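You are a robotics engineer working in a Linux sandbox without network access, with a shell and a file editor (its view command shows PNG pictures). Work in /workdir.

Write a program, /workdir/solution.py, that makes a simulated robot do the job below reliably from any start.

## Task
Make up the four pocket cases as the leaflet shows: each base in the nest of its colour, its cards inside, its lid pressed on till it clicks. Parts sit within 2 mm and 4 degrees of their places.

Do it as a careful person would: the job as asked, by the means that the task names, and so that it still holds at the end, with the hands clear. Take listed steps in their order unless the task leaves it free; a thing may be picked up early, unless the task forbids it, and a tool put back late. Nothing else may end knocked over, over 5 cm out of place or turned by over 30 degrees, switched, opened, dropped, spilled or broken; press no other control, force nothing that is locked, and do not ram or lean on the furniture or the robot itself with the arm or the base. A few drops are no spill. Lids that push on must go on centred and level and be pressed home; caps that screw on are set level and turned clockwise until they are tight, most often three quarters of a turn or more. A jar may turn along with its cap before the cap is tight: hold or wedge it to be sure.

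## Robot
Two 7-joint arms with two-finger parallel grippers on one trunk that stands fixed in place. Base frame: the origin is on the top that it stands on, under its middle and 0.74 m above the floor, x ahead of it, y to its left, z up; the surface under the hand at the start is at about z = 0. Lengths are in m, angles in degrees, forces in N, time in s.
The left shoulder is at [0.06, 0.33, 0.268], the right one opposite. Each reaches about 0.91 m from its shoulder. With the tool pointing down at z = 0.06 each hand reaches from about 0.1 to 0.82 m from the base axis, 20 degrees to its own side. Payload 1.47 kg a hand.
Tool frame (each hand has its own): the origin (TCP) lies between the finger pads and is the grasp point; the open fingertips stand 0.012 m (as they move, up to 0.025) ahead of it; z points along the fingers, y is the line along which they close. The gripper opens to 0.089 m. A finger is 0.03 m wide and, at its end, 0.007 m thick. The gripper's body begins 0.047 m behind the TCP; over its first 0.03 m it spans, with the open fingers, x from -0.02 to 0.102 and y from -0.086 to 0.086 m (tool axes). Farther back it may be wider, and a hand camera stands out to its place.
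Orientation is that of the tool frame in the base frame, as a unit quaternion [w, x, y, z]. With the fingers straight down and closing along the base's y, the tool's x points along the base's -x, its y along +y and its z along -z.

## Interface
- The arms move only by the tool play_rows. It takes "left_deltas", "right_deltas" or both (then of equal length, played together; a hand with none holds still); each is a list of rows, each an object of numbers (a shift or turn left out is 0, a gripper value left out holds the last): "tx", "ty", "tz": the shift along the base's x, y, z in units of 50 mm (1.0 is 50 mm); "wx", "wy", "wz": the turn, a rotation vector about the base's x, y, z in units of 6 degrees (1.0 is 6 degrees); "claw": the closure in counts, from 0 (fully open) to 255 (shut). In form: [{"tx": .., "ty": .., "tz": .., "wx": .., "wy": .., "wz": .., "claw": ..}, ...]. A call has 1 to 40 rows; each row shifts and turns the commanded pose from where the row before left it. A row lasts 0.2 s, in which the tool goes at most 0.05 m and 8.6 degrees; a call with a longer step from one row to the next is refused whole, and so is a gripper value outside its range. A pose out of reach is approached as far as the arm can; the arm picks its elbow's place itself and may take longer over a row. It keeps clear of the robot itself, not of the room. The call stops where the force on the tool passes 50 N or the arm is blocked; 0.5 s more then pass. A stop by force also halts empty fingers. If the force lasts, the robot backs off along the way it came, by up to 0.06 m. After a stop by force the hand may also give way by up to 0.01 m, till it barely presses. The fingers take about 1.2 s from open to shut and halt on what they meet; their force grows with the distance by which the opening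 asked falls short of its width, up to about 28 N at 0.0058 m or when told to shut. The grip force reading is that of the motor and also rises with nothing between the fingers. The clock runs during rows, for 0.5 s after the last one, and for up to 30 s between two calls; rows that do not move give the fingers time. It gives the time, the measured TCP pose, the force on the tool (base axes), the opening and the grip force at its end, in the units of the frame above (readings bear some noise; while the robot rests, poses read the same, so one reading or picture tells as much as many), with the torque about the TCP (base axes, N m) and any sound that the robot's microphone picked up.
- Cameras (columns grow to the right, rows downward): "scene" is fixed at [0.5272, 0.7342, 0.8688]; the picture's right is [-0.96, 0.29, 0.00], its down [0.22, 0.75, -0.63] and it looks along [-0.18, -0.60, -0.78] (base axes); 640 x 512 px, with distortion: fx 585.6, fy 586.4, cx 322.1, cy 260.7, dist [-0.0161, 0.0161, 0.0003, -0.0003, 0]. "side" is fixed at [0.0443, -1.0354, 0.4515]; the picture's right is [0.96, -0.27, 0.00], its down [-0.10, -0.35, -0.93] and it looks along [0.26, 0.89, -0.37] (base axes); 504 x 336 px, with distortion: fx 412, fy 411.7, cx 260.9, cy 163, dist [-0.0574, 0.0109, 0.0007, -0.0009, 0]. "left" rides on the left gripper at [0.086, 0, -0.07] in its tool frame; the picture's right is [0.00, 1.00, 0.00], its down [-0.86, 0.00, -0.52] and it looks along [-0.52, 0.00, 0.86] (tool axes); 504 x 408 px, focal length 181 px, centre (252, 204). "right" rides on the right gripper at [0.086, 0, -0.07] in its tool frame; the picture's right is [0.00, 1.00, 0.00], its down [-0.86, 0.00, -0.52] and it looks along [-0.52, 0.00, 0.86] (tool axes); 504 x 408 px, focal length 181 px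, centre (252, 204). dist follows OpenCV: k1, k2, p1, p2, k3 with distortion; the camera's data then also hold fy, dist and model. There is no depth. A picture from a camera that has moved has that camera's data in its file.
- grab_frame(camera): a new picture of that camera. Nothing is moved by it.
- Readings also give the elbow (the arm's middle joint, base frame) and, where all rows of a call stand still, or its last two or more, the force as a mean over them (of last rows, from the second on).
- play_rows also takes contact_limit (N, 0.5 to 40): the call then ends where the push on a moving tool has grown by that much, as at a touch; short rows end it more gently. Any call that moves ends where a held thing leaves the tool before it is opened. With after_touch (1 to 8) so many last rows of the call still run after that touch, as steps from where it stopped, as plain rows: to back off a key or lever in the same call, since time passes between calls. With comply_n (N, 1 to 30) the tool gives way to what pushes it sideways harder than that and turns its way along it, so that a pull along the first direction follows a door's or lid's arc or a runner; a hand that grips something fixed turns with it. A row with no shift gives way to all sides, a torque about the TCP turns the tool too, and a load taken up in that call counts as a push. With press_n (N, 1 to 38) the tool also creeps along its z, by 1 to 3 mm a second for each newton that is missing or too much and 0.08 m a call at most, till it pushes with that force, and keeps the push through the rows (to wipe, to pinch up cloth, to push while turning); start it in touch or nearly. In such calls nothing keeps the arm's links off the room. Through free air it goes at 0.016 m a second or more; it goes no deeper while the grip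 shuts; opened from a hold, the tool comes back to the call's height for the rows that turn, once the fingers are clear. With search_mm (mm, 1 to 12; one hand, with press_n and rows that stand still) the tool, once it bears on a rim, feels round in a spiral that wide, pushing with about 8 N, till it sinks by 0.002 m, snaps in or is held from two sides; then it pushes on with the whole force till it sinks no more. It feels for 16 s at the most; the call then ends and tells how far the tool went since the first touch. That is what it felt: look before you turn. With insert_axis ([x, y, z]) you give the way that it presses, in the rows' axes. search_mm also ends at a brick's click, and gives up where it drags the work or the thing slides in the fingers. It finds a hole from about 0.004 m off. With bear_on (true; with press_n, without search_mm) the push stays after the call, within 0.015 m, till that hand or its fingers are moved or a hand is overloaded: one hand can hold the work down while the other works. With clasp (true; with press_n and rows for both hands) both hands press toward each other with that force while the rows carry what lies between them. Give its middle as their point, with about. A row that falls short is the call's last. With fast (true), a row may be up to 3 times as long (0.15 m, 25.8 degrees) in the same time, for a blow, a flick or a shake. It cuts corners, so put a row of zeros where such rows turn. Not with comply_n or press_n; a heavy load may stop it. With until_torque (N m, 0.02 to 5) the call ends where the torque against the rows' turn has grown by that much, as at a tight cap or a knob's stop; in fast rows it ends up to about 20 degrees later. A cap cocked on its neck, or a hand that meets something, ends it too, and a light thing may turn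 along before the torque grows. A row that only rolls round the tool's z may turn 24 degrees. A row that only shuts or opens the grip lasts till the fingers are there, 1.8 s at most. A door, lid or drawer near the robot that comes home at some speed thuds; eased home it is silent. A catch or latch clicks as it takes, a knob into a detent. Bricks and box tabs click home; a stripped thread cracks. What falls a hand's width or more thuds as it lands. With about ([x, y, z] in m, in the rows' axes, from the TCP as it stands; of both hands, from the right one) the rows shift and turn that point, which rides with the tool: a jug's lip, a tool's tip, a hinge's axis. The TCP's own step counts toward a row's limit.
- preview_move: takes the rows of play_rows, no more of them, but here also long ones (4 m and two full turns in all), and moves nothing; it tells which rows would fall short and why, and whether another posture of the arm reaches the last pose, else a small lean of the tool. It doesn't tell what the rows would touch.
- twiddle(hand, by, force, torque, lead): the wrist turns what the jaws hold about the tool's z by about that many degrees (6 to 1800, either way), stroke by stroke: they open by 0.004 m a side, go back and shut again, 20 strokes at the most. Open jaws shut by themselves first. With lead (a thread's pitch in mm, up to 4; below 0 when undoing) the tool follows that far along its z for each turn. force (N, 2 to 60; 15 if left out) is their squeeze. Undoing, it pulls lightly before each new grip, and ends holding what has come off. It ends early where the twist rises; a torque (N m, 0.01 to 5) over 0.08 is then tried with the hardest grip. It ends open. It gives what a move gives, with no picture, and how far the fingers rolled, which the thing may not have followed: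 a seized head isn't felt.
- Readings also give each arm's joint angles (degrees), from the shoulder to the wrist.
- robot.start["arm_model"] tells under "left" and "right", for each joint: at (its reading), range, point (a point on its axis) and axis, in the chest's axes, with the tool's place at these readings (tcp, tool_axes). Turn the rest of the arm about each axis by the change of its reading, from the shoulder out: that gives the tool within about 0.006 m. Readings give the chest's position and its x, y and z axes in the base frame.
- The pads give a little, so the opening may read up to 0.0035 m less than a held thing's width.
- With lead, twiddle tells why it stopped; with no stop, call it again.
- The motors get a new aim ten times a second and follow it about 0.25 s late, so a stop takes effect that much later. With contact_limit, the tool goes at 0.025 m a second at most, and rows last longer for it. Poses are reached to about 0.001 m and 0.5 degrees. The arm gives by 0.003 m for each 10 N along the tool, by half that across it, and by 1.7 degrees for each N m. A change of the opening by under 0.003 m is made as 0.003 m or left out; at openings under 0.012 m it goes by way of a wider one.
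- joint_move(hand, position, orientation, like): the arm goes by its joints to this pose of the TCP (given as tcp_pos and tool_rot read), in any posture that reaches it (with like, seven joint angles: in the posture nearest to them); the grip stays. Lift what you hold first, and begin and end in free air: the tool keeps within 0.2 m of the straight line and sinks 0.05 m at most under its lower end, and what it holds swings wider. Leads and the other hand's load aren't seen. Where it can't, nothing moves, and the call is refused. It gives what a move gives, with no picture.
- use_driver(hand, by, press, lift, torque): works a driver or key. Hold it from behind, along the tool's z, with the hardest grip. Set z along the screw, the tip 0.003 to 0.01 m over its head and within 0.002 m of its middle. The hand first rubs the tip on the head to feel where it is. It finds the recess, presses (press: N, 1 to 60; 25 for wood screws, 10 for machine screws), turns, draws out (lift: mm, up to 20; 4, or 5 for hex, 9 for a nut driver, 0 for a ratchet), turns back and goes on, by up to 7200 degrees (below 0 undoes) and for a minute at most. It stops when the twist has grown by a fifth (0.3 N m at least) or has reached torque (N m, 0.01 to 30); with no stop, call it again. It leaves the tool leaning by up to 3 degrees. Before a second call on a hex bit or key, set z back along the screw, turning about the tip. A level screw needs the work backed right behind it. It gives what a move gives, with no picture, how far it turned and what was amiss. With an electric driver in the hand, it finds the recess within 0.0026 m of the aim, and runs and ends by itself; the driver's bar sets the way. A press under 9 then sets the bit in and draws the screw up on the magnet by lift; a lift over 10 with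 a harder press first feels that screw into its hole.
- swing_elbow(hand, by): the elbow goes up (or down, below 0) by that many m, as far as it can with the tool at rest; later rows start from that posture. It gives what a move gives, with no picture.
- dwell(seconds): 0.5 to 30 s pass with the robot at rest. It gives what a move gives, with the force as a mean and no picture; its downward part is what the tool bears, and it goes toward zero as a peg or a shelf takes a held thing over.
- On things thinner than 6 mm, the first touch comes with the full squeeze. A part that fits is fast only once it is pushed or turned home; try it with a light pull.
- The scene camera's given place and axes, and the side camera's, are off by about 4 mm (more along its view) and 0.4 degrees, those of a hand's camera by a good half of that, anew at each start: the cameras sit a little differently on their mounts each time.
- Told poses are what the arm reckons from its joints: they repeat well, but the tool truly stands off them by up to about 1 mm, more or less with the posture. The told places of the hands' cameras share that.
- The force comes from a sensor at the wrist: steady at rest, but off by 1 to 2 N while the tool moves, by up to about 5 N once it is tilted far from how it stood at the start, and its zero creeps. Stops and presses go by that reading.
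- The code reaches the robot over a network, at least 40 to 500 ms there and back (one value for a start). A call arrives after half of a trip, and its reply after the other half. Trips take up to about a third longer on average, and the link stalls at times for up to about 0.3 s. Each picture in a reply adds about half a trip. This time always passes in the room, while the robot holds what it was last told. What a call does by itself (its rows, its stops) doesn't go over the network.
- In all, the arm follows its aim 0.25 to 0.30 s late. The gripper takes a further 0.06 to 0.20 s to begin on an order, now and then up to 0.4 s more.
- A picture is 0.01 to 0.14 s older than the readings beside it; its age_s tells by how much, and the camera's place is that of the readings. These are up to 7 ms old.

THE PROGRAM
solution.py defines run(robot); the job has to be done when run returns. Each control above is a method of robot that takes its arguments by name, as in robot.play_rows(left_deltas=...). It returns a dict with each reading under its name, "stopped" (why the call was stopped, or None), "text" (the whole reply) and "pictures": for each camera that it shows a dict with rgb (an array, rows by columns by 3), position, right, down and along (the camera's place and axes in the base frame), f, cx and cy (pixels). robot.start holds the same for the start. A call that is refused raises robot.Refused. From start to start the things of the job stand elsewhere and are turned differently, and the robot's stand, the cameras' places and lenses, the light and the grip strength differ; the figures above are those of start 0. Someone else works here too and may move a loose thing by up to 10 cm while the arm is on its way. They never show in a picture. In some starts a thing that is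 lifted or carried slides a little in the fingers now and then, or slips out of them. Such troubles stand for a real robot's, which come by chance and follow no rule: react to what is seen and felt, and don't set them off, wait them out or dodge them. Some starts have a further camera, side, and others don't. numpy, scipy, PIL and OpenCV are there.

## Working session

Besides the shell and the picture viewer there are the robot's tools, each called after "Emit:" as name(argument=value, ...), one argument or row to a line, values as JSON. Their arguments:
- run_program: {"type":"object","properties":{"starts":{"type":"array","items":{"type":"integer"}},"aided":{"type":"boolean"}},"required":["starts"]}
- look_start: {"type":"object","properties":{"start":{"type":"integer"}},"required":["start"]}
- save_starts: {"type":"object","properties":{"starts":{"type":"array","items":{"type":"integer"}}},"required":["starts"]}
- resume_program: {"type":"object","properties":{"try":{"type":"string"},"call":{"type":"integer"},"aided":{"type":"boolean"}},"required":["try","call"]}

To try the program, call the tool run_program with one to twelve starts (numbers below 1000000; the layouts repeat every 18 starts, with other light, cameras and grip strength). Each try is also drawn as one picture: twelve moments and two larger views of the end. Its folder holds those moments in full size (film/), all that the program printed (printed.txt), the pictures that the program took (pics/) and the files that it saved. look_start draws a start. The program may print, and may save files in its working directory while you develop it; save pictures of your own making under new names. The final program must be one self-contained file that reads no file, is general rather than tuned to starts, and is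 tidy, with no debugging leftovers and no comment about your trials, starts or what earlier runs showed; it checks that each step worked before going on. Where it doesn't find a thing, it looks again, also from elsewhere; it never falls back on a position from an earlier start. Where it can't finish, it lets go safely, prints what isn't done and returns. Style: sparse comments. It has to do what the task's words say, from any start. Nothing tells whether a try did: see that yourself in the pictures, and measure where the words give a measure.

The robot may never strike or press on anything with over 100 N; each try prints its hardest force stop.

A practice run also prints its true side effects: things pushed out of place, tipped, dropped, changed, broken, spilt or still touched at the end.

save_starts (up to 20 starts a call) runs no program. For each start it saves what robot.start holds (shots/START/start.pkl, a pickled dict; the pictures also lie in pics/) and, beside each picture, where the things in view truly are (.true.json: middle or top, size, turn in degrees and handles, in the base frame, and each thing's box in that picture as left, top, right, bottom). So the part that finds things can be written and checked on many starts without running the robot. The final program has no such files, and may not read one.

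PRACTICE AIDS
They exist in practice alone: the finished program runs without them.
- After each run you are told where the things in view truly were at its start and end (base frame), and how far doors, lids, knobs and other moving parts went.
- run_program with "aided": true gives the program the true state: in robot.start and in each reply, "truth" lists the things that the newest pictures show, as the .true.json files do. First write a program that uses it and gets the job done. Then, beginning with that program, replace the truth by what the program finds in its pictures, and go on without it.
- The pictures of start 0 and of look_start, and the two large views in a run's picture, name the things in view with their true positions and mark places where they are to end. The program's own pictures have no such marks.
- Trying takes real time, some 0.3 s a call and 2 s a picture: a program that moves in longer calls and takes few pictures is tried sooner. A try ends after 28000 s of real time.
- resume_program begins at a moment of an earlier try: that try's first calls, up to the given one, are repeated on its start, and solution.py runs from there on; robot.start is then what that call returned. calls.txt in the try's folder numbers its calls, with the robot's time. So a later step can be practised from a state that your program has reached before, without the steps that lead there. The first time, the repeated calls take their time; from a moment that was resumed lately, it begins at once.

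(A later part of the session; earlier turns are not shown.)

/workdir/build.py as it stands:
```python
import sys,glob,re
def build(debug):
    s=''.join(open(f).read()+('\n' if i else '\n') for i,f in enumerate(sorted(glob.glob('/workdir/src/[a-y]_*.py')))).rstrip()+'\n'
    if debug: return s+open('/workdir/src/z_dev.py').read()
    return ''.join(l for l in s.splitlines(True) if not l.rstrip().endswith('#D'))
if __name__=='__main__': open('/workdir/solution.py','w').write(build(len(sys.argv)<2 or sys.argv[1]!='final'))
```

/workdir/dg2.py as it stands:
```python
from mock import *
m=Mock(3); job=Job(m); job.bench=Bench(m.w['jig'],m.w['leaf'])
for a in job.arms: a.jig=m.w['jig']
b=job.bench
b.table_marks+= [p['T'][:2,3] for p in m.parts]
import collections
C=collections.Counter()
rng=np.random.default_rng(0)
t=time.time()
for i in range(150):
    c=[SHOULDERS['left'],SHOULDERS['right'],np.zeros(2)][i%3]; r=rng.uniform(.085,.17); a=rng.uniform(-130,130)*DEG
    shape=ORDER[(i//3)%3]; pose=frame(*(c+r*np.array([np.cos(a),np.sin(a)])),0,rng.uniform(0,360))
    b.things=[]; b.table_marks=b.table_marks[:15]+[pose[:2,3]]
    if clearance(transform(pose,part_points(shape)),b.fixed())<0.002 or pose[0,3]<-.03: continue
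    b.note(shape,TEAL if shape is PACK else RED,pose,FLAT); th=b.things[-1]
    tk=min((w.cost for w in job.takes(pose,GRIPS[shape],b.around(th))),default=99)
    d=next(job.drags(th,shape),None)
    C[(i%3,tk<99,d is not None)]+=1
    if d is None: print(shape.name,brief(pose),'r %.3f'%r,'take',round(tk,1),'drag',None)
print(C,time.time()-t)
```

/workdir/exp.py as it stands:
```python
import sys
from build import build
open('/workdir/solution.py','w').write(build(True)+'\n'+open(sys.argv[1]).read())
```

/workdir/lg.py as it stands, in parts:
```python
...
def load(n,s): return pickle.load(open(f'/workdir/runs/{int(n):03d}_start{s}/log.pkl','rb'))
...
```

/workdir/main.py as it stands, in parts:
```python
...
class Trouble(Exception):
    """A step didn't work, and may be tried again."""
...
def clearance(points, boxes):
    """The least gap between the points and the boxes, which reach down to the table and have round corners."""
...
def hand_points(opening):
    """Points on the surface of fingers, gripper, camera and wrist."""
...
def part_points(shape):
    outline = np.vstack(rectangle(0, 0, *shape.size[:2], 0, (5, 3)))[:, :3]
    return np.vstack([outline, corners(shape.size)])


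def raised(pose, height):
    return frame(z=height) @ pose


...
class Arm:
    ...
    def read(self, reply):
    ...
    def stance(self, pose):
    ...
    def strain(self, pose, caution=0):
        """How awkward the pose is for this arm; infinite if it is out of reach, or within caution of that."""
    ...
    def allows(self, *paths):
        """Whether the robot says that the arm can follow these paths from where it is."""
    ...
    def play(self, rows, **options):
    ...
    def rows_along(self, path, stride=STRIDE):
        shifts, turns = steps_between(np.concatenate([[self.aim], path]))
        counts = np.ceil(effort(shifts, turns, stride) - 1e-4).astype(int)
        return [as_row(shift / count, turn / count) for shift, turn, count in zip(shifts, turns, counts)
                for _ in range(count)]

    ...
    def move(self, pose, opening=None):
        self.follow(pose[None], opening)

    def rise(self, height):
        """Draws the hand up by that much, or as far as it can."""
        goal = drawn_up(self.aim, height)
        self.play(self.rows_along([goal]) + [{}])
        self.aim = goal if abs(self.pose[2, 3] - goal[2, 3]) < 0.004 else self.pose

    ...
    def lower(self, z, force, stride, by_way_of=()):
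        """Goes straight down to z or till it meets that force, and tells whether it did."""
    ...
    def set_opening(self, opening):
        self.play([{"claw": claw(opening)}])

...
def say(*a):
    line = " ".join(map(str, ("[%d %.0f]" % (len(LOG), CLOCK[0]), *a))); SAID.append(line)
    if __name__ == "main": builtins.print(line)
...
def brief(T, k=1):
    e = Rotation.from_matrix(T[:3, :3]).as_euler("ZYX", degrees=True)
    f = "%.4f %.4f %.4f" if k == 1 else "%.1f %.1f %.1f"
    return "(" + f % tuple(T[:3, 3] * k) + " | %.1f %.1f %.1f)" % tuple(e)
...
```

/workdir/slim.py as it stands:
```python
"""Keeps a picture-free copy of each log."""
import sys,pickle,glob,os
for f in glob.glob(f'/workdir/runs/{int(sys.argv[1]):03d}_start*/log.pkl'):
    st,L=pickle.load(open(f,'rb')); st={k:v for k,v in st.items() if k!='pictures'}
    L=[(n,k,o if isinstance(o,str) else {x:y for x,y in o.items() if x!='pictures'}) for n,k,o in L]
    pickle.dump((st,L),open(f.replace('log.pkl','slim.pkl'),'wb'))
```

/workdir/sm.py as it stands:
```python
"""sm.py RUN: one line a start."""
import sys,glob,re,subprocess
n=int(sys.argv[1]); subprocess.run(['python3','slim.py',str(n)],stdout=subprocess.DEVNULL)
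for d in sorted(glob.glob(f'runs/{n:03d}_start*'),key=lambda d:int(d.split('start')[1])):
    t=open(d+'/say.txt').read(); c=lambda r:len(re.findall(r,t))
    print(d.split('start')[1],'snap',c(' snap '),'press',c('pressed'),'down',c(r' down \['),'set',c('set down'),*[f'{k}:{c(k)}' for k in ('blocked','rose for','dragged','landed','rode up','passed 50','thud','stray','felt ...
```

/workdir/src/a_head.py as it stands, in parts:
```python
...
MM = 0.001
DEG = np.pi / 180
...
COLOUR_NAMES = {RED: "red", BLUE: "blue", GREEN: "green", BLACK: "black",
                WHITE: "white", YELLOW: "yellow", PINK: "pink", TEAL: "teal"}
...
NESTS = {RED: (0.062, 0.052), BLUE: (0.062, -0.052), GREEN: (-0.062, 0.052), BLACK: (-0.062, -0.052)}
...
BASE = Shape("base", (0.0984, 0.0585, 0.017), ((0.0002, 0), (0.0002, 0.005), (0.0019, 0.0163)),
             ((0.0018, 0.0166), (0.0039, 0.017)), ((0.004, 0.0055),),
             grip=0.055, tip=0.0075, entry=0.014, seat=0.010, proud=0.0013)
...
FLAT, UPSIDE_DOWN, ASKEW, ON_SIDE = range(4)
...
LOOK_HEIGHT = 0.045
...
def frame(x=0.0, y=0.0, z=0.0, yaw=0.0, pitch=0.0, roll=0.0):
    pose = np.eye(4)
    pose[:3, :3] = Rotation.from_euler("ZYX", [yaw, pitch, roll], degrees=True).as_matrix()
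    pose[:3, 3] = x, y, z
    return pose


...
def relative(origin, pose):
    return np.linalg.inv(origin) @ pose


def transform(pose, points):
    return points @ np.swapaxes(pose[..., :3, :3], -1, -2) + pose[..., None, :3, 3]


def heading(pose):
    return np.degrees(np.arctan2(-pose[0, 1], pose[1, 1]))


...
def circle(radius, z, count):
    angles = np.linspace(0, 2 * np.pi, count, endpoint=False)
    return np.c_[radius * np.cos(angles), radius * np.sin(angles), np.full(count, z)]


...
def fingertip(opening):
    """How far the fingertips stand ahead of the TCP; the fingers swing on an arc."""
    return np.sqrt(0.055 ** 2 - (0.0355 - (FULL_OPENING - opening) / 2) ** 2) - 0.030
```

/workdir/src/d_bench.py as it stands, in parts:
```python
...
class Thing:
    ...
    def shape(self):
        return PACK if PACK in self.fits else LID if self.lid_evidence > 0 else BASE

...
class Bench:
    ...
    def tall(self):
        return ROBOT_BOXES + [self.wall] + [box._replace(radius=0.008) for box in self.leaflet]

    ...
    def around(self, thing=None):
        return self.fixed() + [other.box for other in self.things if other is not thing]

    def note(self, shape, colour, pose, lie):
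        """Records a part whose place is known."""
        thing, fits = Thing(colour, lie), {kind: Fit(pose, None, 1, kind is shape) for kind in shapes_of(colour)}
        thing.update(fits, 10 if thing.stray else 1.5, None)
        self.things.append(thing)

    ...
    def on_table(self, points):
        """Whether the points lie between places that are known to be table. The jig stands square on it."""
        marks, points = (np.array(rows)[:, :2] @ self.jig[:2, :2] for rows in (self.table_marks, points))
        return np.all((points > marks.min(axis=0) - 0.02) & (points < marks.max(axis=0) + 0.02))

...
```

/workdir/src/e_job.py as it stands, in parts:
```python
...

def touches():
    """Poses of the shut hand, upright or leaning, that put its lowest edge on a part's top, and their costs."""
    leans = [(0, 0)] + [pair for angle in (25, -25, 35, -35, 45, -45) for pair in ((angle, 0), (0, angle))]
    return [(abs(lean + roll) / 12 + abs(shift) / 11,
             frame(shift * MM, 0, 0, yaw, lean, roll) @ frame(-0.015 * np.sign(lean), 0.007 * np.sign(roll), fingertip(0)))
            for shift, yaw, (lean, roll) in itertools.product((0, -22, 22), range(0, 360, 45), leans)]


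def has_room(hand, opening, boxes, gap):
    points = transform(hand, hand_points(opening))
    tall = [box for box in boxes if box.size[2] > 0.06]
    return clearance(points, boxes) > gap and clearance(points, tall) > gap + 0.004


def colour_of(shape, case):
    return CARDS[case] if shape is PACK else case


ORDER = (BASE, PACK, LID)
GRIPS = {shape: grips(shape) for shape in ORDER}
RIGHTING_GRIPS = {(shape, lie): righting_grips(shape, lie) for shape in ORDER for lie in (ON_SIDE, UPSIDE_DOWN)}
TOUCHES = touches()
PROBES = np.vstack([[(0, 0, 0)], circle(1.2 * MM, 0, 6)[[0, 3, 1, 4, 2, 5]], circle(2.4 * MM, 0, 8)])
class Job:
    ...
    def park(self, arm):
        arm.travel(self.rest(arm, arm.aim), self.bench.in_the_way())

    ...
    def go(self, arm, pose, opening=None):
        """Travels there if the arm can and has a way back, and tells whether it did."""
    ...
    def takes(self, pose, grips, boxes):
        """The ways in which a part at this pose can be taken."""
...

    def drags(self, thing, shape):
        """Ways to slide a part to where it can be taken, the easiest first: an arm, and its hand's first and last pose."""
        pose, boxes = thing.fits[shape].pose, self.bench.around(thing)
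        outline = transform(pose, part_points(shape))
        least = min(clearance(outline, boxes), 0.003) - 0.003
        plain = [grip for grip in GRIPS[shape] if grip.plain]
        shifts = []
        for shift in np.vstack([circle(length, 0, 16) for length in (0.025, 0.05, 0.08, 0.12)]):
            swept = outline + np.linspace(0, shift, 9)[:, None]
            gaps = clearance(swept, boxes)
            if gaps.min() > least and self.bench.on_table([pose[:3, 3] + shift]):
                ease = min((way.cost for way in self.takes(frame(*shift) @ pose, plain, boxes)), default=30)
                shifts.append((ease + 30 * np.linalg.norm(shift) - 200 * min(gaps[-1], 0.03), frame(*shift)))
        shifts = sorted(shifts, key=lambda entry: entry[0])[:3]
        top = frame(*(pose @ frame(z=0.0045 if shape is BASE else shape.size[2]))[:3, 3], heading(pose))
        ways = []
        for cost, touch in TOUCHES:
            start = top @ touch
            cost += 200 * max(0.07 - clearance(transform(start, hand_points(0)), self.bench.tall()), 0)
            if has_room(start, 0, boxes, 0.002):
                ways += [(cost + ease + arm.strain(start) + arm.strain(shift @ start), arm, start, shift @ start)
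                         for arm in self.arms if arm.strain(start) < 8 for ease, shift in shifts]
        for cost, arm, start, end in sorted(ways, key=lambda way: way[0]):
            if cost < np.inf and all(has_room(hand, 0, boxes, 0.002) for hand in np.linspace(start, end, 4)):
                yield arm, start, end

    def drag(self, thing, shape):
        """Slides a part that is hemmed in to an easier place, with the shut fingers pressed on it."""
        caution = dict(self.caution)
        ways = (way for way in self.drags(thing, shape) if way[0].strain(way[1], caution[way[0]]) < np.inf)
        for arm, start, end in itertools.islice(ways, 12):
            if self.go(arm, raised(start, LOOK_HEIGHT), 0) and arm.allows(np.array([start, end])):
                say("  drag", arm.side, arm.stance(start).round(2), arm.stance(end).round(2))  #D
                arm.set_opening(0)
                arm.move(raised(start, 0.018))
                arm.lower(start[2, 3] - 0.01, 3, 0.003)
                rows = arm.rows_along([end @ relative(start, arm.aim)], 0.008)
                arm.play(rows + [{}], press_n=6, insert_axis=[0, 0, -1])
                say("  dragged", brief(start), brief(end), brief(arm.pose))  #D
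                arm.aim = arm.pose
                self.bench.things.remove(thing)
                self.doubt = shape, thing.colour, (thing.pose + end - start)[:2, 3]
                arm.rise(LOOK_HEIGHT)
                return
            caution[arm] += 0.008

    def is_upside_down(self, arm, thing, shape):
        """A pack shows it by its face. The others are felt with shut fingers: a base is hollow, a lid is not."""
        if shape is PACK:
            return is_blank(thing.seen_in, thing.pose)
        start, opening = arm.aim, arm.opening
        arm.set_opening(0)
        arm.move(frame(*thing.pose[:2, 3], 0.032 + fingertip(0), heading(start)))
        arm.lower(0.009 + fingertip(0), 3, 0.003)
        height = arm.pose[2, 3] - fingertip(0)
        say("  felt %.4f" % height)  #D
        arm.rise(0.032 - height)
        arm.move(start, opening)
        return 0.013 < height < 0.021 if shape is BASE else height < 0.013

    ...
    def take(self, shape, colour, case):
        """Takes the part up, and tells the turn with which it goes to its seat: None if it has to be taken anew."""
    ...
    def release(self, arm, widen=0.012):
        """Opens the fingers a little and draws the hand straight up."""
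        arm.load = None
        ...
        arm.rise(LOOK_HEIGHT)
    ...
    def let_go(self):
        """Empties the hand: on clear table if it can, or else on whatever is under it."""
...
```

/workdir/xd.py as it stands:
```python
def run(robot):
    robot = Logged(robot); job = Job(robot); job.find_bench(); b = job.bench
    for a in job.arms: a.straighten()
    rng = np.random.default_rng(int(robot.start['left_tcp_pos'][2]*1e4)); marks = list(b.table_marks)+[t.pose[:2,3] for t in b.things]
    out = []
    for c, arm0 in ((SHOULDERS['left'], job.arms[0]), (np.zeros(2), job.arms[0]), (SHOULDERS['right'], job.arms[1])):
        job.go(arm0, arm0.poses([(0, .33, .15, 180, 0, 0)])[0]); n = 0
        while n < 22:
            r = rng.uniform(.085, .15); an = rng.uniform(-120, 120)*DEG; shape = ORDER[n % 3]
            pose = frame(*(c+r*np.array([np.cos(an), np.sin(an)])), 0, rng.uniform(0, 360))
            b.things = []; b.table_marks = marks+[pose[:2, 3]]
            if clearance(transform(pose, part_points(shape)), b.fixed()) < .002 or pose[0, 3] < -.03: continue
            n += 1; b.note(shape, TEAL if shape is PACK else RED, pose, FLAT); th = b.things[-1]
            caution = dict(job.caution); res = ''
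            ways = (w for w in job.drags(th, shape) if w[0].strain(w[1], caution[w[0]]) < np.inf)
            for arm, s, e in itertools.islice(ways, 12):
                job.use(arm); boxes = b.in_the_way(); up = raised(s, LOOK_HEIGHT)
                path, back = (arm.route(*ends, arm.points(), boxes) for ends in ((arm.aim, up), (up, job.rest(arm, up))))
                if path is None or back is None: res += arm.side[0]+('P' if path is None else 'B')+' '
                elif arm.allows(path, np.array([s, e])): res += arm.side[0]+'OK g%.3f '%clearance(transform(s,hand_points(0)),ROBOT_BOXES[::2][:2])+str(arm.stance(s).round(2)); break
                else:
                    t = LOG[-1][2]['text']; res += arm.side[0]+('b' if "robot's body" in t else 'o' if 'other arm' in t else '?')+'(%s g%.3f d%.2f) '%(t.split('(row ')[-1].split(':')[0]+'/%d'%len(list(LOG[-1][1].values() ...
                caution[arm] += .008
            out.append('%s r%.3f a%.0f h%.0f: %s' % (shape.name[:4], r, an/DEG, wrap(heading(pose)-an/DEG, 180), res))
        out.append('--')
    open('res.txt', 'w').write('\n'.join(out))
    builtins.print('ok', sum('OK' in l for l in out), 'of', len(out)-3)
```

```bash
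cd /workdir && python3 - <<'E'
s=open('/workdir/src/e_job.py').read()
a=s.index('    def drags(self, thing, shape):'); b=s.index('    def is_upside_down')
new='''    def drags(self, thing, shape):
        """Unlike ways to slide a part to where it can be taken: an arm, and its hand's first and last pose."""
        pose, boxes = thing.fits[shape].pose, self.bench.around(thing)
        outline = transform(pose, part_points(shape))
        least = min(clearance(outline, boxes), 0.003) - 0.003
        plain = [grip for grip in GRIPS[shape] if grip.plain]
        shifts = []
        for shift in np.vstack([circle(length, 0, 16) for length in (0.025, 0.05, 0.08, 0.12)]):
            gaps = clearance(outline + np.linspace(0, shift, 9)[:, None], boxes)
            if gaps.min() > least and self.bench.on_table([pose[:3, 3] + shift]):
                ease = min((way.cost for way in self.takes(frame(*shift) @ pose, plain, boxes)), default=30)
                shifts.append((ease + 30 * np.linalg.norm(shift) - 200 * min(gaps[-1], 0.03), frame(*shift)))
        shifts = [shift for _, shift in sorted(shifts, key=lambda entry: entry[0])[:4]]
        top = frame(*(pose @ frame(z=0.0045 if shape is BASE else shape.size[2]))[:3, 3], heading(pose))
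        costs, starts = TOUCH_COSTS, top @ TOUCHES
        costs = costs + 200 * np.maximum(0.07 - clearance(transform(starts, hand_points(0)), self.bench.tall()), 0)
        ways = [(cost + arm.strain(start), arm, start) for cost, start in zip(costs, starts) for arm in self.arms]
        offered = {arm: [] for arm in self.arms}
        for _, arm, start in sorted((way for way in ways if way[0] < np.inf), key=lambda way: way[0]):
            if len(offered[arm]) < 8 and all(np.abs(start - other).max() > 0.3 for other in offered[arm]):
                for end in (shift @ start for shift in shifts):
                    if arm.strain(end) < 6 and all(has_room(at, 0, boxes, 0.002) for at in np.linspace(start, end, 4)):
                        offered[arm].append(start)
                        yield arm, start, end
                        break

    def drag(self, thing, shape):
        """Slides a part that is hemmed in to an easier place, with the shut fingers pressed on it."""
        for arm, start, end in self.drags(thing, shape):
            if self.go(arm, raised(start, LOOK_HEIGHT), 0) and arm.allows(np.array([start, end])):
                say("  drag", arm.side, arm.stance(start).round(2), arm.stance(end).round(2))  #D
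                arm.set_opening(0)
                arm.move(raised(start, 0.018))
                arm.lower(start[2, 3] - 0.01, 3, 0.003)
                rows = arm.rows_along([end @ relative(start, arm.aim)], 0.008)
                arm.play(rows + [{}], press_n=6, insert_axis=[0, 0, -1])
                say("  dragged", brief(start), brief(end), brief(arm.pose))  #D
                arm.aim = arm.pose
                self.bench.things.remove(thing)
                self.doubt = shape, thing.colour, (thing.pose + end - start)[:2, 3]
                arm.rise(LOOK_HEIGHT)
                return

'''
s=s[:a]+new+s[b:]
a=s.index('def touches():'); b=s.index('def has_room')
s=s[:a]+'''def touches():
    """Poses of the shut hand, upright or leaning, that put its lowest edge on a part's top, and their costs."""
    spots = [(0, 0), (22, 0), (-22, 0), *itertools.product((0, 28, -28), (13, -13))]
    leans = [(0, 0)] + [pair for angle in (25, -25, 35, -35, 45, -45) for pair in ((angle, 0), (0, angle))]
    poses, costs = [], []
    for (x, y), yaw, (lean, roll) in itertools.product(spots, range(0, 360, 45), leans):
        from_edge = frame(-0.015 * np.sign(lean), 0.007 * np.sign(roll), fingertip(0))
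        poses.append(frame(x * MM, y * MM, 0, yaw, lean, roll) @ from_edge)
        costs.append(abs(lean + roll) / 12 + np.hypot(x, y) / 11)
    return np.array(poses), np.array(costs)


'''+s[b:]
s=s.replace('TOUCHES = touches()','TOUCHES, TOUCH_COSTS = touches()')
open('/workdir/src/e_job.py','w').write(s)
s=open('xd.py').read()
s=s.replace("ways = (w for w in job.drags(th, shape) if w[0].strain(w[1], caution[w[0]]) < np.inf)","ways = job.drags(th, shape)").replace("islice(ways, 12)","islice(ways, 16)")
open('xd.py','w').write(s)
E
python3 exp.py xd.py && python3 -c "import solution"; OMP_NUM_THREADS=1 timeout 300 python3 dg2.py
```

```text
Counter({(0, True, True): 36, (2, True, True): 33, (1, True, True): 32}) 98.08799862861633
```

Emit:
run_program(
  starts=[0],
  aided=true,
)

```text
start 0: the program ran to its end; ended at 184 s after 123 calls; force stops 0; side effects: none; picture: runs/041_start0/film.png
truly, at the start (base frame, m): red pocket case base middle [0.146, -0.161, 0.009], turned -124.0 degrees; white card pack middle [0.271, 0.457, 0.011], turned 65.0 degrees; blue pocket case base middle [0.086, 0.192, 0.009], turned 13.0 degrees; yellow card pack middle [0.464, -0.26, 0.011], turned -66.0 degrees; green pocket case base middle [0.159, 0.057, 0.009], turned 57.0 degrees; pink card pack middle [0.231, -0.361, 0.011], turned 118.0 degrees; black pocket case base middle [0.318, -0.255, 0.009], turned -104.0 degrees; teal card pack middle [0.346, 0.183, 0.011], turned -12.0 degrees; red pocket case lid middle [0.282, -0.489, 0.013], turned -172.0 degrees; blue pocket case lid middle [0.487, 0.178, 0.013], turned -105.0 degrees; green pocket case lid middle [0.347, 0.341, 0.013], turned -69.0 degrees; black pocket case lid middle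 [0.513, -0.466, 0.013], turned 13.0 degrees; leaflet middle [0.658, -0.081, 0.133], turned -90.0 degrees
truly, at the end (base frame, m): red pocket case base middle [0.146, -0.161, 0.009], turned -124.0 degrees; white card pack middle [0.271, 0.457, 0.011], turned 65.0 degrees; blue pocket case base middle [0.086, 0.192, 0.009], turned 13.0 degrees; yellow card pack middle [0.464, -0.26, 0.011], turned -66.0 degrees; green pocket case base middle [0.159, 0.057, 0.009], turned 57.0 degrees; pink card pack middle [0.231, -0.361, 0.011], turned 118.0 degrees; black pocket case base middle [0.318, -0.255, 0.009], turned -104.0 degrees; teal card pack middle [0.346, 0.183, 0.011], turned -12.0 degrees; red pocket case lid middle [0.282, -0.489, 0.013], turned -172.0 degrees; blue pocket case lid middle [0.487, 0.178, 0.013], turned -105.0 degrees; green pocket case lid middle [0.347, 0.341, 0.013], turned -69.0 degrees; black pocket case lid middle [0.513, -0.466, 0.013], turned 13.0 degrees
ok 66 of 66
```

```bash
cd /workdir && for s in 0; do echo "== $s"; grep -vE ': [lr]OK' runs/041_start$s/res.txt | sed 's/ d0\.[0-9]*//g' | cut -c1-230; done
```

```text
== 0
base r0.097 a-81 h89: rb(19/20 g0.028) rb(19/20 g0.028) lb(19/20 g0.028) lb(19/20 g0.028) lOK g0.040 [-52.44   0.28   0.03 106.11   0.    45.  ]
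--
card r0.145 a94 h35: rP rOK g0.065 [101.26   0.5    0.05 207.39   0.     0.  ]
lid r0.129 a-97 h-21: lP lOK g0.068 [-99.03   0.5    0.05 161.12   0.     0.  ]
lid r0.142 a98 h-50: rP lOK g0.057 [-134.21    0.25    0.05   47.04    0.     25.  ]
base r0.121 a-95 h-6: lP lOK g0.071 [-100.63    0.48    0.03  179.34    0.      0.  ]
card r0.138 a-98 h46: lP lOK g0.066 [-100.61    0.48    0.05  183.44    0.      0.  ]
lid r0.133 a96 h-48: rP lOK g0.055 [-134.88    0.25    0.05   48.24    0.     25.  ]
base r0.140 a88 h-43: rP lOK g0.058 [-133.8     0.25    0.03   43.86    0.     25.  ]
lid r0.106 a96 h-22: rP rOK g0.089 [ 99.28   0.47   0.05 200.17   0.     0.  ]
--
lid r0.128 a117 h-31: lP lP lP lP rOK g0.056 [125.65   0.24   0.05 185.08 -25.     0.  ]
lid r0.148 a104 h11: lP rP lP lP rb(16/20 g0.053) lOK g0.048 [-90.02   0.41   0.05  70.56   0.   -25.  ]
card r0.111 a101 h67: lP lOK g0.037 [-88.49   0.39   0.05 257.1    0.    35.  ]
--
```

```bash
cd /workdir && cat > xe.py <<'E'
_search = Job.search
def search(self, found, centre):
    _search(self, found, centre)
    if not getattr(self, 'messed', 0):
        self.messed = 1
        rng = np.random.default_rng(int(self.robot.start['left_tcp_pos'][2]*1e4))
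        for shape, case in zip(ORDER, rng.permutation(list(NESTS))):
            try: mess(self, shape, int(case), rng)
            except Trouble as t: say('MESS failed', t); self.let_go()
        self.awkward, self.missed = [], []
Job.search = search
def mess(job, shape, case, rng):
    b = job.bench; colour = colour_of(shape, case)
    job.take(shape, colour, case); arm = job.active; load = arm.load; boxes = b.around(); tries = 0
    for _ in range(3000):
        c = job.arms[rng.integers(2)].shoulder; an = rng.uniform(-95, 95); r = rng.uniform(.102, .122)
        u = np.array([np.cos(an*DEG), np.sin(an*DEG), 0]); target = frame(*(c+r*u[:2]), 0, an+rng.choice([-90, 90])+rng.uniform(-25, 25))
        stage = frame(*(.11*u)) @ target; hand = stage @ np.linalg.inv(load.pose)
        sweep = transform(target, part_points(shape))+np.linspace(0, .11*u, 6)[:, None]
        if arm.strain(hand) > 3 or clearance(sweep, boxes).min() < .008 or not b.on_table([stage[:3, 3]]) or not has_room(hand, .08, boxes, .006): continue
        tries += 1
        if tries > 12: break
        if not job.go(arm, raised(hand, LOOK_HEIGHT)): continue
        arm.lower(hand[2, 3]-.008, 3, .003); job.release(arm); b.note(shape, colour, target, FLAT); th = b.things[-1]
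        ways = list(job.drags(th, shape)); b.things.pop(); b.note(shape, colour, stage, FLAT)
        for arm, end, _ in ways:
            start = frame(*(.11*u)) @ end
            if has_room(start, 0, boxes, .002) and job.go(arm, raised(start, LOOK_HEIGHT), 0) and arm.allows(np.array([start, end])):
                arm.set_opening(0); arm.move(raised(start, .018)); arm.lower(start[2, 3]-.01, 3, .003)
                arm.play(arm.rows_along([end @ relative(start, arm.aim)], .008)+[{}], press_n=6, insert_axis=[0, 0, -1])
                arm.aim = arm.pose; arm.rise(LOOK_HEIGHT); job.park(arm)
                say('MESS', COLOUR_NAMES[colour], shape.name, brief(target), 'r %.3f a %.0f' % (r, an)); return
        say('MESS no push'); return
    raise Trouble('no target')
E
python3 exp.py xe.py && python3 -c "import solution"
```

```text
(no output)
```

Emit:
run_program(
  starts=[2003,2006,2009,2012],
  aided=true,
)

```text
start 2003: the program ran to its end; ended at 913 s after 554 calls; force stops 0; side effects: none; picture: runs/042_start2003/film.png
truly, at the start (base frame, m): red pocket case base middle [0.34, -0.379, 0.009], turned -176.0 degrees; white card pack middle [0.311, 0.09, 0.011], turned -12.0 degrees; blue pocket case base middle [0.17, -0.073, 0.009], turned -5.0 degrees; yellow card pack middle [0.263, -0.634, 0.011], turned 31.0 degrees; green pocket case base middle [0.414, 0.058, 0.009], turned 156.0 degrees; pink card pack middle [0.425, -0.659, 0.011], turned 47.0 degrees; black pocket case base middle [0.466, -0.313, 0.009], turned 50.0 degrees; teal card pack middle [0.162, 0.088, 0.011], turned 14.0 degrees; red pocket case lid middle [0.122, -0.45, 0.013], turned 131.0 degrees; blue pocket case lid middle [0.458, 0.227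, 0.013], turned 42.0 degrees; green pocket case lid middle [0.241, 0.27, 0.013], turned -6.0 degrees; black pocket case lid middle [0.427, -0.469, 0.013], turned 2.0 degrees; leaflet middle [0.645, -0.149, 0.133], turned -92.0 degrees
truly, at the end (base frame, m): red pocket case base middle [0.417, -0.098, 0.018], turned -90.0 degrees; white card pack middle [0.418, -0.097, 0.025], turned -90.0 degrees; blue pocket case base middle [0.417, -0.202, 0.018], turned -90.0 degrees; yellow card pack middle [0.418, -0.202, 0.025], turned -90.0 degrees; green pocket case base middle [0.293, -0.098, 0.018], turned 90.0 degrees; pink card pack middle [0.293, -0.098, 0.025], turned -90.0 degrees; black pocket case base middle [0.293, -0.202, 0.018], turned 90.0 degrees; teal card pack middle [0.294, -0.202, 0.025], turned -90.0 degrees; red pocket case lid middle [0.417, -0.098, 0.027], turned -90.0 degrees; blue pocket case lid middle [0.417, -0.202, 0.027], turned -90.0 degrees; green pocket case lid middle [0.293, -0.098, 0.027], turned -90.0 degrees; black pocket case lid middle [0.293, -0.202, 0.027], turned 90.0 degrees
teal card pack: there is no way there for the right arm

start 2006: the program ran to its end; ended at 1642 s after 1068 calls; force stops 0; side effects: none; picture: runs/042_start2006/film.png
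truly, at the start (base frame, m): red pocket case base middle [0.12, -0.096, 0.009], turned 96.0 degrees; white card pack middle [0.433, 0.445, 0.011], turned 169.0 degrees; blue pocket case base middle [0.215, 0.34, 0.009], turned 41.0 degrees; yellow card pack middle [0.356, -0.223, 0.011], turned 35.0 degrees; green pocket case base middle [0.362, 0.295, 0.009], turned -87.0 degrees; pink card pack middle [0.163, -0.198, 0.011], turned -98.0 degrees; black pocket case base middle [0.286, -0.088, 0.009], turned 18.0 degrees; teal card pack middle [0.019, 0.459, 0.011], turned -1.0 degrees; red pocket case lid middle [0.227, -0.338, 0.013], turned -133.0 degrees; blue pocket case lid middle [0.409, 0.554, 0.013], turned -91.0 degrees; green pocket case lid middle [0.21, 0.529, 0.013], turned 9.0 degrees; black pocket case lid middle [0.385, -0.392, 0.013], turned -37.0 degrees; leaflet middle [0.588, 0.078, 0.133], turned -95.0 degrees
truly, at the end (base frame, m): red pocket case base middle [0.367, 0.152, 0.018], turned 90.0 degrees; white card pack middle [0.367, 0.152, 0.025], turned -90.0 degrees; blue pocket case base middle [0.367, 0.048, 0.018], turned -90.0 degrees; yellow card pack middle [0.367, 0.048, 0.025], turned -90.0 degrees; green pocket case base middle [0.243, 0.152, 0.018], turned -90.0 degrees; pink card pack middle [0.243, 0.152, 0.025], turned -90.0 degrees; black pocket case base middle [0.057, 0.264, 0.009], turned 102.0 degrees; teal card pack middle [0.019, 0.459, 0.011], turned -1.0 degrees; red pocket case lid middle [0.367, 0.152, 0.027], turned 90.0 degrees; blue pocket case lid middle [0.367, 0.048, 0.027], turned -90.0 degrees; green pocket case lid middle [0.243, 0.152, 0.027], turned -90.0 degrees; black pocket case lid middle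 [0.385, -0.392, 0.013], turned -37.0 degrees
black base: neither hand can take it as it lies
black base: it couldn't be approached
black base: it couldn't be approached
black base: it couldn't be approached
black base: it is taking too long
pink card pack: neither hand can take it as it lies
pink card pack: neither hand can take it as it lies
blue lid: it has shifted in the fingers
red lid: there is no way there for the right arm
black base: it couldn't be approached
black base: neither hand can take it as it lies
black base: it couldn't be approached
black base: neither hand can take it as it lies
black base: there is no way there for the right arm
black base: neither hand can take it as it lies
black base: there is no way there for the right arm
black base: it is taking too long
Stopped: there is no way there for the right arm
The black case still lacks its base, card pack, lid.

start 2009: the program ran to its end; ended at 1297 s after 865 calls; force stops 0; side effects: none; picture: runs/042_start2009/film.png
truly, at the start (base frame, m): red pocket case base middle [0.112, -0.009, 0.009], turned -176.0 degrees; white card pack middle [0.45, 0.399, 0.011], turned 75.0 degrees; blue pocket case base middle [0.187, 0.248, 0.009], turned 171.0 degrees; yellow card pack middle [0.319, -0.259, 0.011], turned -103.0 degrees; green pocket case base middle [0.36, 0.229, 0.009], turned 75.0 degrees; pink card pack middle [0.036, -0.204, 0.011], turned 57.0 degrees; black pocket case base middle [0.309, -0.156, 0.009], turned -180.0 degrees; teal card pack middle [0.188, 0.372, 0.011], turned -114.0 degrees; red pocket case lid middle [0.205, -0.367, 0.013], turned 24.0 degrees; blue pocket case lid middle [0.421, 0.537, 0.013], turned -22.0 degrees; green pocket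 case lid middle [0.234, 0.511, 0.013], turned -173.0 degrees; black pocket case lid middle [0.341, -0.424, 0.013], turned -6.0 degrees; leaflet middle [0.59, 0.071, 0.133], turned -86.0 degrees
truly, at the end (base frame, m): red pocket case base middle [0.367, 0.102, 0.018], turned -90.0 degrees; white card pack middle [0.368, 0.102, 0.025], turned -90.0 degrees; blue pocket case base middle [0.368, -0.002, 0.018], turned 90.0 degrees; yellow card pack middle [0.368, -0.002, 0.025], turned -90.0 degrees; green pocket case base middle [0.243, 0.102, 0.018], turned 90.0 degrees; pink card pack middle [0.244, 0.102, 0.025], turned -90.0 degrees; black pocket case base middle [0.243, -0.002, 0.018], turned -90.0 degrees; teal card pack middle [0.244, -0.002, 0.025], turned -90.0 degrees; red pocket case lid middle [0.367, 0.102, 0.027], turned 90.0 degrees; blue pocket case lid middle [0.368, -0.002, 0.027], turned 90.0 degrees; green pocket case lid middle [0.243, 0.102, 0.027], turned 90.0 degrees; black pocket case lid middle [0.243, -0.002, 0.027], turned 90.0 degrees
red base: it didn't go in
teal card pack: it slipped out of the fingers
teal card pack: it didn't go in
teal card pack: it slipped out of the fingers
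white card pack: it has shifted in the fingers
white card pack: it slipped out of the fingers
black lid: it has shifted in the fingers
blue lid: it couldn't be approached
green lid: it has shifted in the fingers

start 2012: the program ran to its end; ended at 883 s after 591 calls; force stops 0; side effects: none; picture: runs/042_start2012/film.png
truly, at the start (base frame, m): red pocket case base middle [0.201, -0.324, 0.009], turned -27.0 degrees; white card pack middle [0.459, 0.193, 0.011], turned -53.0 degrees; blue pocket case base middle [0.258, 0.064, 0.009], turned 97.0 degrees; yellow card pack middle [0.481, -0.436, 0.011], turned -22.0 degrees; green pocket case base middle [0.392, 0.071, 0.009], turned 112.0 degrees; pink card pack middle [0.145, -0.462, 0.011], turned -156.0 degrees; black pocket case base middle [0.326, -0.374, 0.009], turned -145.0 degrees; teal card pack middle [0.095, 0.035, 0.011], turned -174.0 degrees; red pocket case lid middle [0.283, -0.54, 0.013], turned 135.0 degrees; blue pocket case lid middle [0.393, 0.34, 0.013], turned -41.0 degrees; green pocket case lid middle [0.225, 0.237, 0.013], turned -18.0 degrees; black pocket case lid middle [0.581, -0.544, 0.013], turned -98.0 degrees; leaflet middle [0.62, -0.136, 0.133], turned -100.0 degrees
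truly, at the end (base frame, m): red pocket case base middle [0.418, -0.098, 0.018], turned -90.0 degrees; white card pack middle [0.417, -0.098, 0.025], turned -90.0 degrees; blue pocket case base middle [0.418, -0.202, 0.018], turned 90.0 degrees; yellow card pack middle [0.418, -0.202, 0.025], turned -90.0 degrees; green pocket case base middle [0.294, -0.098, 0.018], turned 90.0 degrees; pink card pack middle [0.293, -0.098, 0.025], turned -90.0 degrees; black pocket case base middle [0.293, -0.202, 0.018], turned -90.0 degrees; teal card pack middle [0.293, -0.202, 0.025], turned -90.0 degrees; red pocket case lid middle [0.418, -0.098, 0.027], turned -90.0 degrees; blue pocket case lid middle [0.418, -0.202, 0.027], turned -90.0 degrees; green pocket case lid middle [0.294, -0.098, 0.027], turned 90.0 degrees; black pocket case lid middle [0.293, -0.202, 0.027], turned -90.0 degrees
teal card pack: there is no way there for the right arm
teal card pack: neither hand can take it as it lies
green lid: neither hand can take it as it lies
```

```bash
cd /workdir; for s in 2003 2006 2009 2012; do echo "== $s"; grep -E "MESS|  drag" runs/042_start$s/say.txt | cut -c1-190; done; python3 sm.py 042 >/dev/null; grep -n "" runs/042_start2006/say.txt | sed -n '/MESS/,$p' | grep -vE "down \[|in hand|hover|lookout| side \(" | sed -n 1,50p | cut -c1-170
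```

```text
== 2003
[59 120] MESS blue base (0.0867 -0.2188 0.0000 | -6.8 0.0 0.0) r 0.114 a 76
[89 188] MESS teal card pack (0.0789 0.2227 0.0000 | 4.1 0.0 0.0) r 0.109 a -80
[124 251] MESS red lid (0.1086 -0.4311 0.0000 | -151.4 0.0 0.0) r 0.112 a -64
== 2006
[78 147] MESS black base (0.0652 0.2135 0.0000 | -161.1 0.0 0.0) r 0.117 a -87
[111 224] MESS pink card pack (0.0737 0.2151 0.0000 | -162.8 0.0 0.0) r 0.116 a -83
[138 273] MESS red lid (0.1736 -0.3534 0.0000 | -81.5 0.0 0.0) r 0.116 a -12
[591 924]   drag right [ 72.41   0.47   0.05 164.78   0.   -35.  ] [ 68.9    0.4    0.05 168.29   0.   -35.  ]
[595 931]   dragged (0.0831 0.1954 0.0459 | -122.8 0.0 -35.0) (0.0831 0.1154 0.0459 | -122.8 0.0 -35.0) (0.0847 0.1181 0.0448 | -122.9 0.7 -35.3)
== 2009
[51 88] MESS failed the fingers didn't shut on it
[117 237] MESS pink card pack (0.1358 -0.2498 0.0000 | -44.9 0.0 0.0) r 0.110 a 47
[140 283] MESS blue lid (0.0744 0.4392 0.0000 | 171.2 0.0 0.0) r 0.110 a 83
== 2012
[51 98] MESS blue base (0.0920 -0.2201 0.0000 | -175.6 0.0 0.0) r 0.115 a 74
[84 172] MESS teal card pack (0.0840 0.2165 0.0000 | -163.3 0.0 0.0) r 0.116 a -78
[112 225] MESS green lid (0.1656 0.2944 0.0000 | 84.0 0.0 0.0) r 0.112 a -19
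[366 560]   drag left [-73.87   0.28   0.05 273.26   0.   -35.  ] [-71.97   0.4    0.05 271.36   0.   -35.  ]
[370 569]   dragged (0.0913 0.1927 0.0458 | -160.6 0.0 -35.0) (0.1373 0.0818 0.0458 | -160.6 0.0 -35.0) (0.1377 0.0823 0.0445 | -160.6 0.1 -35.3)
[487 692]   drag left [-10.51   0.31   0.05 274.51   0.   -45.  ] [-13.82   0.43   0.05 277.82   0.   -45.  ]
[491 701]   dragged (0.1953 0.2909 0.0472 | -96.0 0.0 -45.0) (0.3061 0.2450 0.0472 | -96.0 0.0 -45.0) (0.3067 0.2445 0.0459 | -95.9 0.1 -45.0)
16:[78 147] MESS black base (0.0652 0.2135 0.0000 | -161.1 0.0 0.0) r 0.117 a -87
17:[79 147] plan left (0.1640 -0.1985 -0.0002 | -8.0 -0.0 0.0) grip (0.0 0.0 37.1 | 180.0 0.0 0.0) 0.066 turn 0 ev 0.0 w 5.8 [-78.86   0.54 250.86]
19:[91 176]     left stopped in row 17 (left hand) F None [0.0859 0.1055 0.0371] [-0.1, 0.3, 1.2]
20:[106 208]     right stopped in row 8 (right hand) F None [0.0968 0.091  0.0501] [-0.7, -0.1, -0.1]
21:[111 224] MESS pink card pack (0.0737 0.2151 0.0000 | -162.8 0.0 0.0) r 0.116 a -83
22:[112 224] plan right (0.2272 -0.3365 0.0002 | 137.6 -0.0 0.0) grip (-5.4 0.0 28.2 | 0.0 -15.0 0.0) 0.074 turn None ev 1.6 w 1.6 [-13.71   0.22 151.32]
23:[116 230] plan right (0.2272 -0.3382 0.0002 | 137.6 -0.0 0.0) grip (-5.4 0.0 28.2 | 0.0 -15.0 0.0) 0.074 turn None ev 6.5 w 5.1 [-14.14   0.23 151.73]
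24:[125 248]     right stopped in row 17 (right hand) F None [ 0.2809 -0.3699  0.0285] [-0.2, 0.4, 0.4]
25:[133 263]     right stopped in row 9 (right hand) F None [ 0.3087 -0.4096  0.0463] [-0.8, -0.6, 0.2]
26:[138 273] MESS red lid (0.1736 -0.3534 0.0000 | -81.5 0.0 0.0) r 0.116 a -12
27:[138 273] things [('blue', 'b', 1.7), ('blue', 'l', 0.8), ('green', 'l', 2.7), ('green', 'b', 1.0), ('white', 'c', 1.3), ('black', 'l', 1.9), ('yellow', 'c', 1.0), ('r
28:[138 273] == base red
29:[140 274] plan left (0.1206 -0.0973 -0.0002 | -173.6 0.0 0.0) grip (-32.2 -3.7 33.8 | -160.0 30.0 0.0) 0.089 turn None ev -4.2 w 2.9 [-60.94   0.42  87.3 ]
30:[145 283] plan left (0.1224 -0.0973 -0.0000 | -173.7 0.0 -0.0) grip (0.0 0.0 29.3 | 180.0 0.0 0.0) 0.075 turn 180 ev -6.3 w 2.7 [-81.7    0.43  88.03]
33:[157 302]     left stopped in row 11 (left hand) F None [0.3666 0.1525 0.0394] [0.0, -0.2, 1.2]
35:[160 304] == base blue
36:[161 304] plan left (0.2147 0.3407 0.0001 | 130.9 0.0 -0.0) grip (-5.6 0.0 32.4 | 0.0 -15.0 0.0) 0.075 turn None ev -3.7 w 1.7 [-11.81   0.2  142.7 ]
37:[164 310] plan left (0.2157 0.3407 -0.0002 | 130.3 0.0 0.0) grip (-5.6 0.0 32.4 | 0.0 -15.0 0.0) 0.075 turn None ev -9.1 w 4.1 [-11.9    0.21 142.24]
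38:[170 318] == base blue
39:[174 326]     left stopped in row 17 (left hand) F None [0.2727 0.4152 0.0326] [0.0, -0.2, 1.0]
40:[174 326]   set down (0.2699 0.4202 0.0002 | 119.9 -0.1 -0.0)
41:[178 329] plan left (0.2698 0.4204 -0.0001 | 121.1 0.0 0.0) grip (0.0 0.0 29.3 | 0.0 0.0 0.0) 0.075 turn 0 ev -6.2 w 3.5 [23.31  0.23 97.75]
44:[189 348]     left stopped in row 11 (left hand) F None [0.3671 0.0483 0.0389] [-0.2, -0.5, 0.6]
46:[192 351] == base green
47:[193 351] plan left (0.3618 0.2961 -0.0002 | -177.7 -0.0 0.0) grip (0.0 0.0 29.3 | 0.0 0.0 0.0) 0.075 turn 180 ev -6.4 w 3.5 [ -6.42   0.3  188.75]
50:[203 370]     left stopped in row 11 (left hand) F None [0.2439 0.1517 0.0391] [-0.1, -0.1, 0.8]
52:[206 372] == base black
53:[207 372] plan left (0.4626 0.7596 -0.0001 | -2.3 -0.0 0.0) grip (0.0 0.0 29.3 | 0.0 0.0 0.0) 0.075 turn 180 ev 0.1 w 0.6 [ 46.86   0.59 310.87]
54:[211 381] plan left (0.5351 0.9507 0.0002 | 179.4 0.0 -0.0) grip (15.4 0.0 33.5 | 0.0 45.0 0.0) 0.075 turn None ev 0.0 w 0.9 [ 65.4    0.68 114.05]
56:black base: neither hand can take it as it lies
57:[217 392] == base black
61:[231 412] plan left (0.2722 0.8889 0.0001 | -1.1 -0.0 -0.0) grip (0.0 0.0 29.3 | 180.0 0.0 0.0) 0.075 turn 180 ev 0.0 w 0.5 [ 69.22   0.6  109.65]
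63:[239 425] plan left (0.0711 0.9127 0.0000 | -79.1 -0.0 -0.0) grip (0.0 0.0 29.3 | 0.0 0.0 0.0) 0.075 turn 180 ev 0.0 w 0.7 [ 88.91   0.58 191.97]
72:[273 482] plan right (0.0482 -0.6137 0.0001 | -149.1 0.0 -0.0) grip (0.0 0.0 29.3 | 180.0 0.0 0.0) 0.075 turn 0 ev 0.0 w 0.3 [-92.38   0.28 123.26]
77:[293 513] plan right (0.2480 -0.5891 0.0001 | -2.3 0.0 0.0) grip (0.0 0.0 29.3 | 180.0 0.0 0.0) 0.075 turn 180 ev 0.0 w 0.3 [-54.04   0.32 231.78]
79:[302 529] plan right (0.1162 -0.7119 0.0001 | 6.5 0.0 0.0) grip (0.0 0.0 29.3 | 180.0 0.0 0.0) 0.075 turn 180 ev 0.0 w 0.5 [-81.63   0.39 268.11]
80:[307 538] plan right (0.2275 -0.7162 0.0002 | 179.3 -0.0 0.0) grip (0.0 0.0 29.3 | 0.0 0.0 0.0) 0.075 turn 0 ev -0.0 w 0.5 [-66.55   0.42 245.88]
81:black base: it couldn't be approached
82:[311 544] == base black
83:[320 550]   stray (0.3367 -0.7110 0.0291 | -88.4 9.4 2.4) score 0.26 sup 0.16
91:[344 584] plan right (0.0805 -0.6354 0.0000 | 1.8 0.0 -0.0) grip (0.0 0.0 29.3 | 180.0 0.0 0.0) 0.075 turn 180 ev 0.2 w 1.4 [-86.16   0.31 267.94]
92:[347 587] plan right (0.0125 -0.7813 -0.0000 | -125.7 0.0 0.0) grip (0.0 0.0 29.3 | 180.0 0.0 0.0) 0.075 turn 0 ev 0.0 w 1.0 [-96.     0.45 150.34]
93:[352 595] plan right (0.0799 -0.7109 0.0000 | 86.4 -0.0 -0.0) grip (0.0 0.0 29.3 | 0.0 0.0 0.0) 0.075 turn 180 ev 0.0 w 1.2 [-87.01   0.38 173.44]
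98:[369 620] plan right (0.0142 -0.7794 0.0000 | -121.2 0.0 0.0) grip (11.0 0.0 29.3 | 180.0 0.0 0.0) 0.075 turn 0 ev 0.1 w 1.1 [-96.41   0.46 155.17]
104:[389 647] plan right (0.2212 -0.7022 0.0000 | -2.7 0.0 0.0) grip (0.0 0.0 29.3 | 180.0 0.0 0.0) 0.075 turn 180 ev 0.1 w 0.4 [-66.58   0.41 243.93]
105:[392 656]   rose for the joint move 0.1606 [63.3, 10.9, -130.9, 136.4, 10.6, 51.3, -72.2]
107:[400 669] plan right (0.2482 -0.5888 0.0001 | 178.0 -0.0 -0.0) grip (-11.0 0.0 29.3 | 0.0 0.0 0.0) 0.075 turn 0 ev -0.0 w 0.2 [-52.45   0.33 230.44]
108:black base: it couldn't be approached
109:[404 678] == base black
110:[413 686]   stray (0.3671 -0.4207 -0.0033 | 39.6 27.8 -6.6) score 0.37 sup 0.34
```

```bash
cd /workdir && python3 build.py final && wc -l solution.py && awk 'length>120' solution.py | head && grep -n '#D\|say(\|traceback' solution.py | head; python3 -m pyflakes solution.py 2>&1 | head; grep -n '#' solution.py | head -60
```

```text
1695 solution.py
python3.13: No module named pyflakes
19:# The leaflet's order. The jig's x points to the leaflet, as does the banded end of each pack.
30:# profile: (inset, height) up the side, and likewise the edges that show within the outline on a near
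31:# and a far side; grip: width in the fingers; tip: height of the fingertips above the foot;
32:# entry and seat: height of the foot where the part meets its place and where it is home; proud: by how much
33:# it may stand above that when it has been let down.
47:# A hand's frame has its origin at the TCP, z up the wrist and x away from the camera.
57:PATIENCE = 400  # seconds spent on one part before turning to the next
60:# ---------------------------------------------------------------- geometry
130:# ---------------------------------------------------------------- pictures
175:        # The camera's axes are told more finely than the tool's, its place less finely.
274:# ---------------------------------------------------------------- fitting models to pictures
560:# ---------------------------------------------------------------- arms
794:                if np.abs(like - self.joints).max() > 90 and aim[2, 3] < 0.14:  # the hand swings wide on the way
847:# ---------------------------------------------------------------- what lies where
1003:# ---------------------------------------------------------------- the job
1079:        self.doubt = None  # shape, colour and rough place of a part that needs a closer look
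1083:    # ------------------------------------------------------------ getting about
1118:    # ------------------------------------------------------------ looking
1261:    # ------------------------------------------------------------ planning
1358:    # ------------------------------------------------------------ handling
1450:            if arm.opening > least and arm.pose[2, 3] > hand[2, 3] + 0.002:  # the fingers rode up as it turned
1519:            droop = arm.pose[2, 3] - spot[2, 3] + 0.003  # as early a touch elsewhere means that it hangs askew
```

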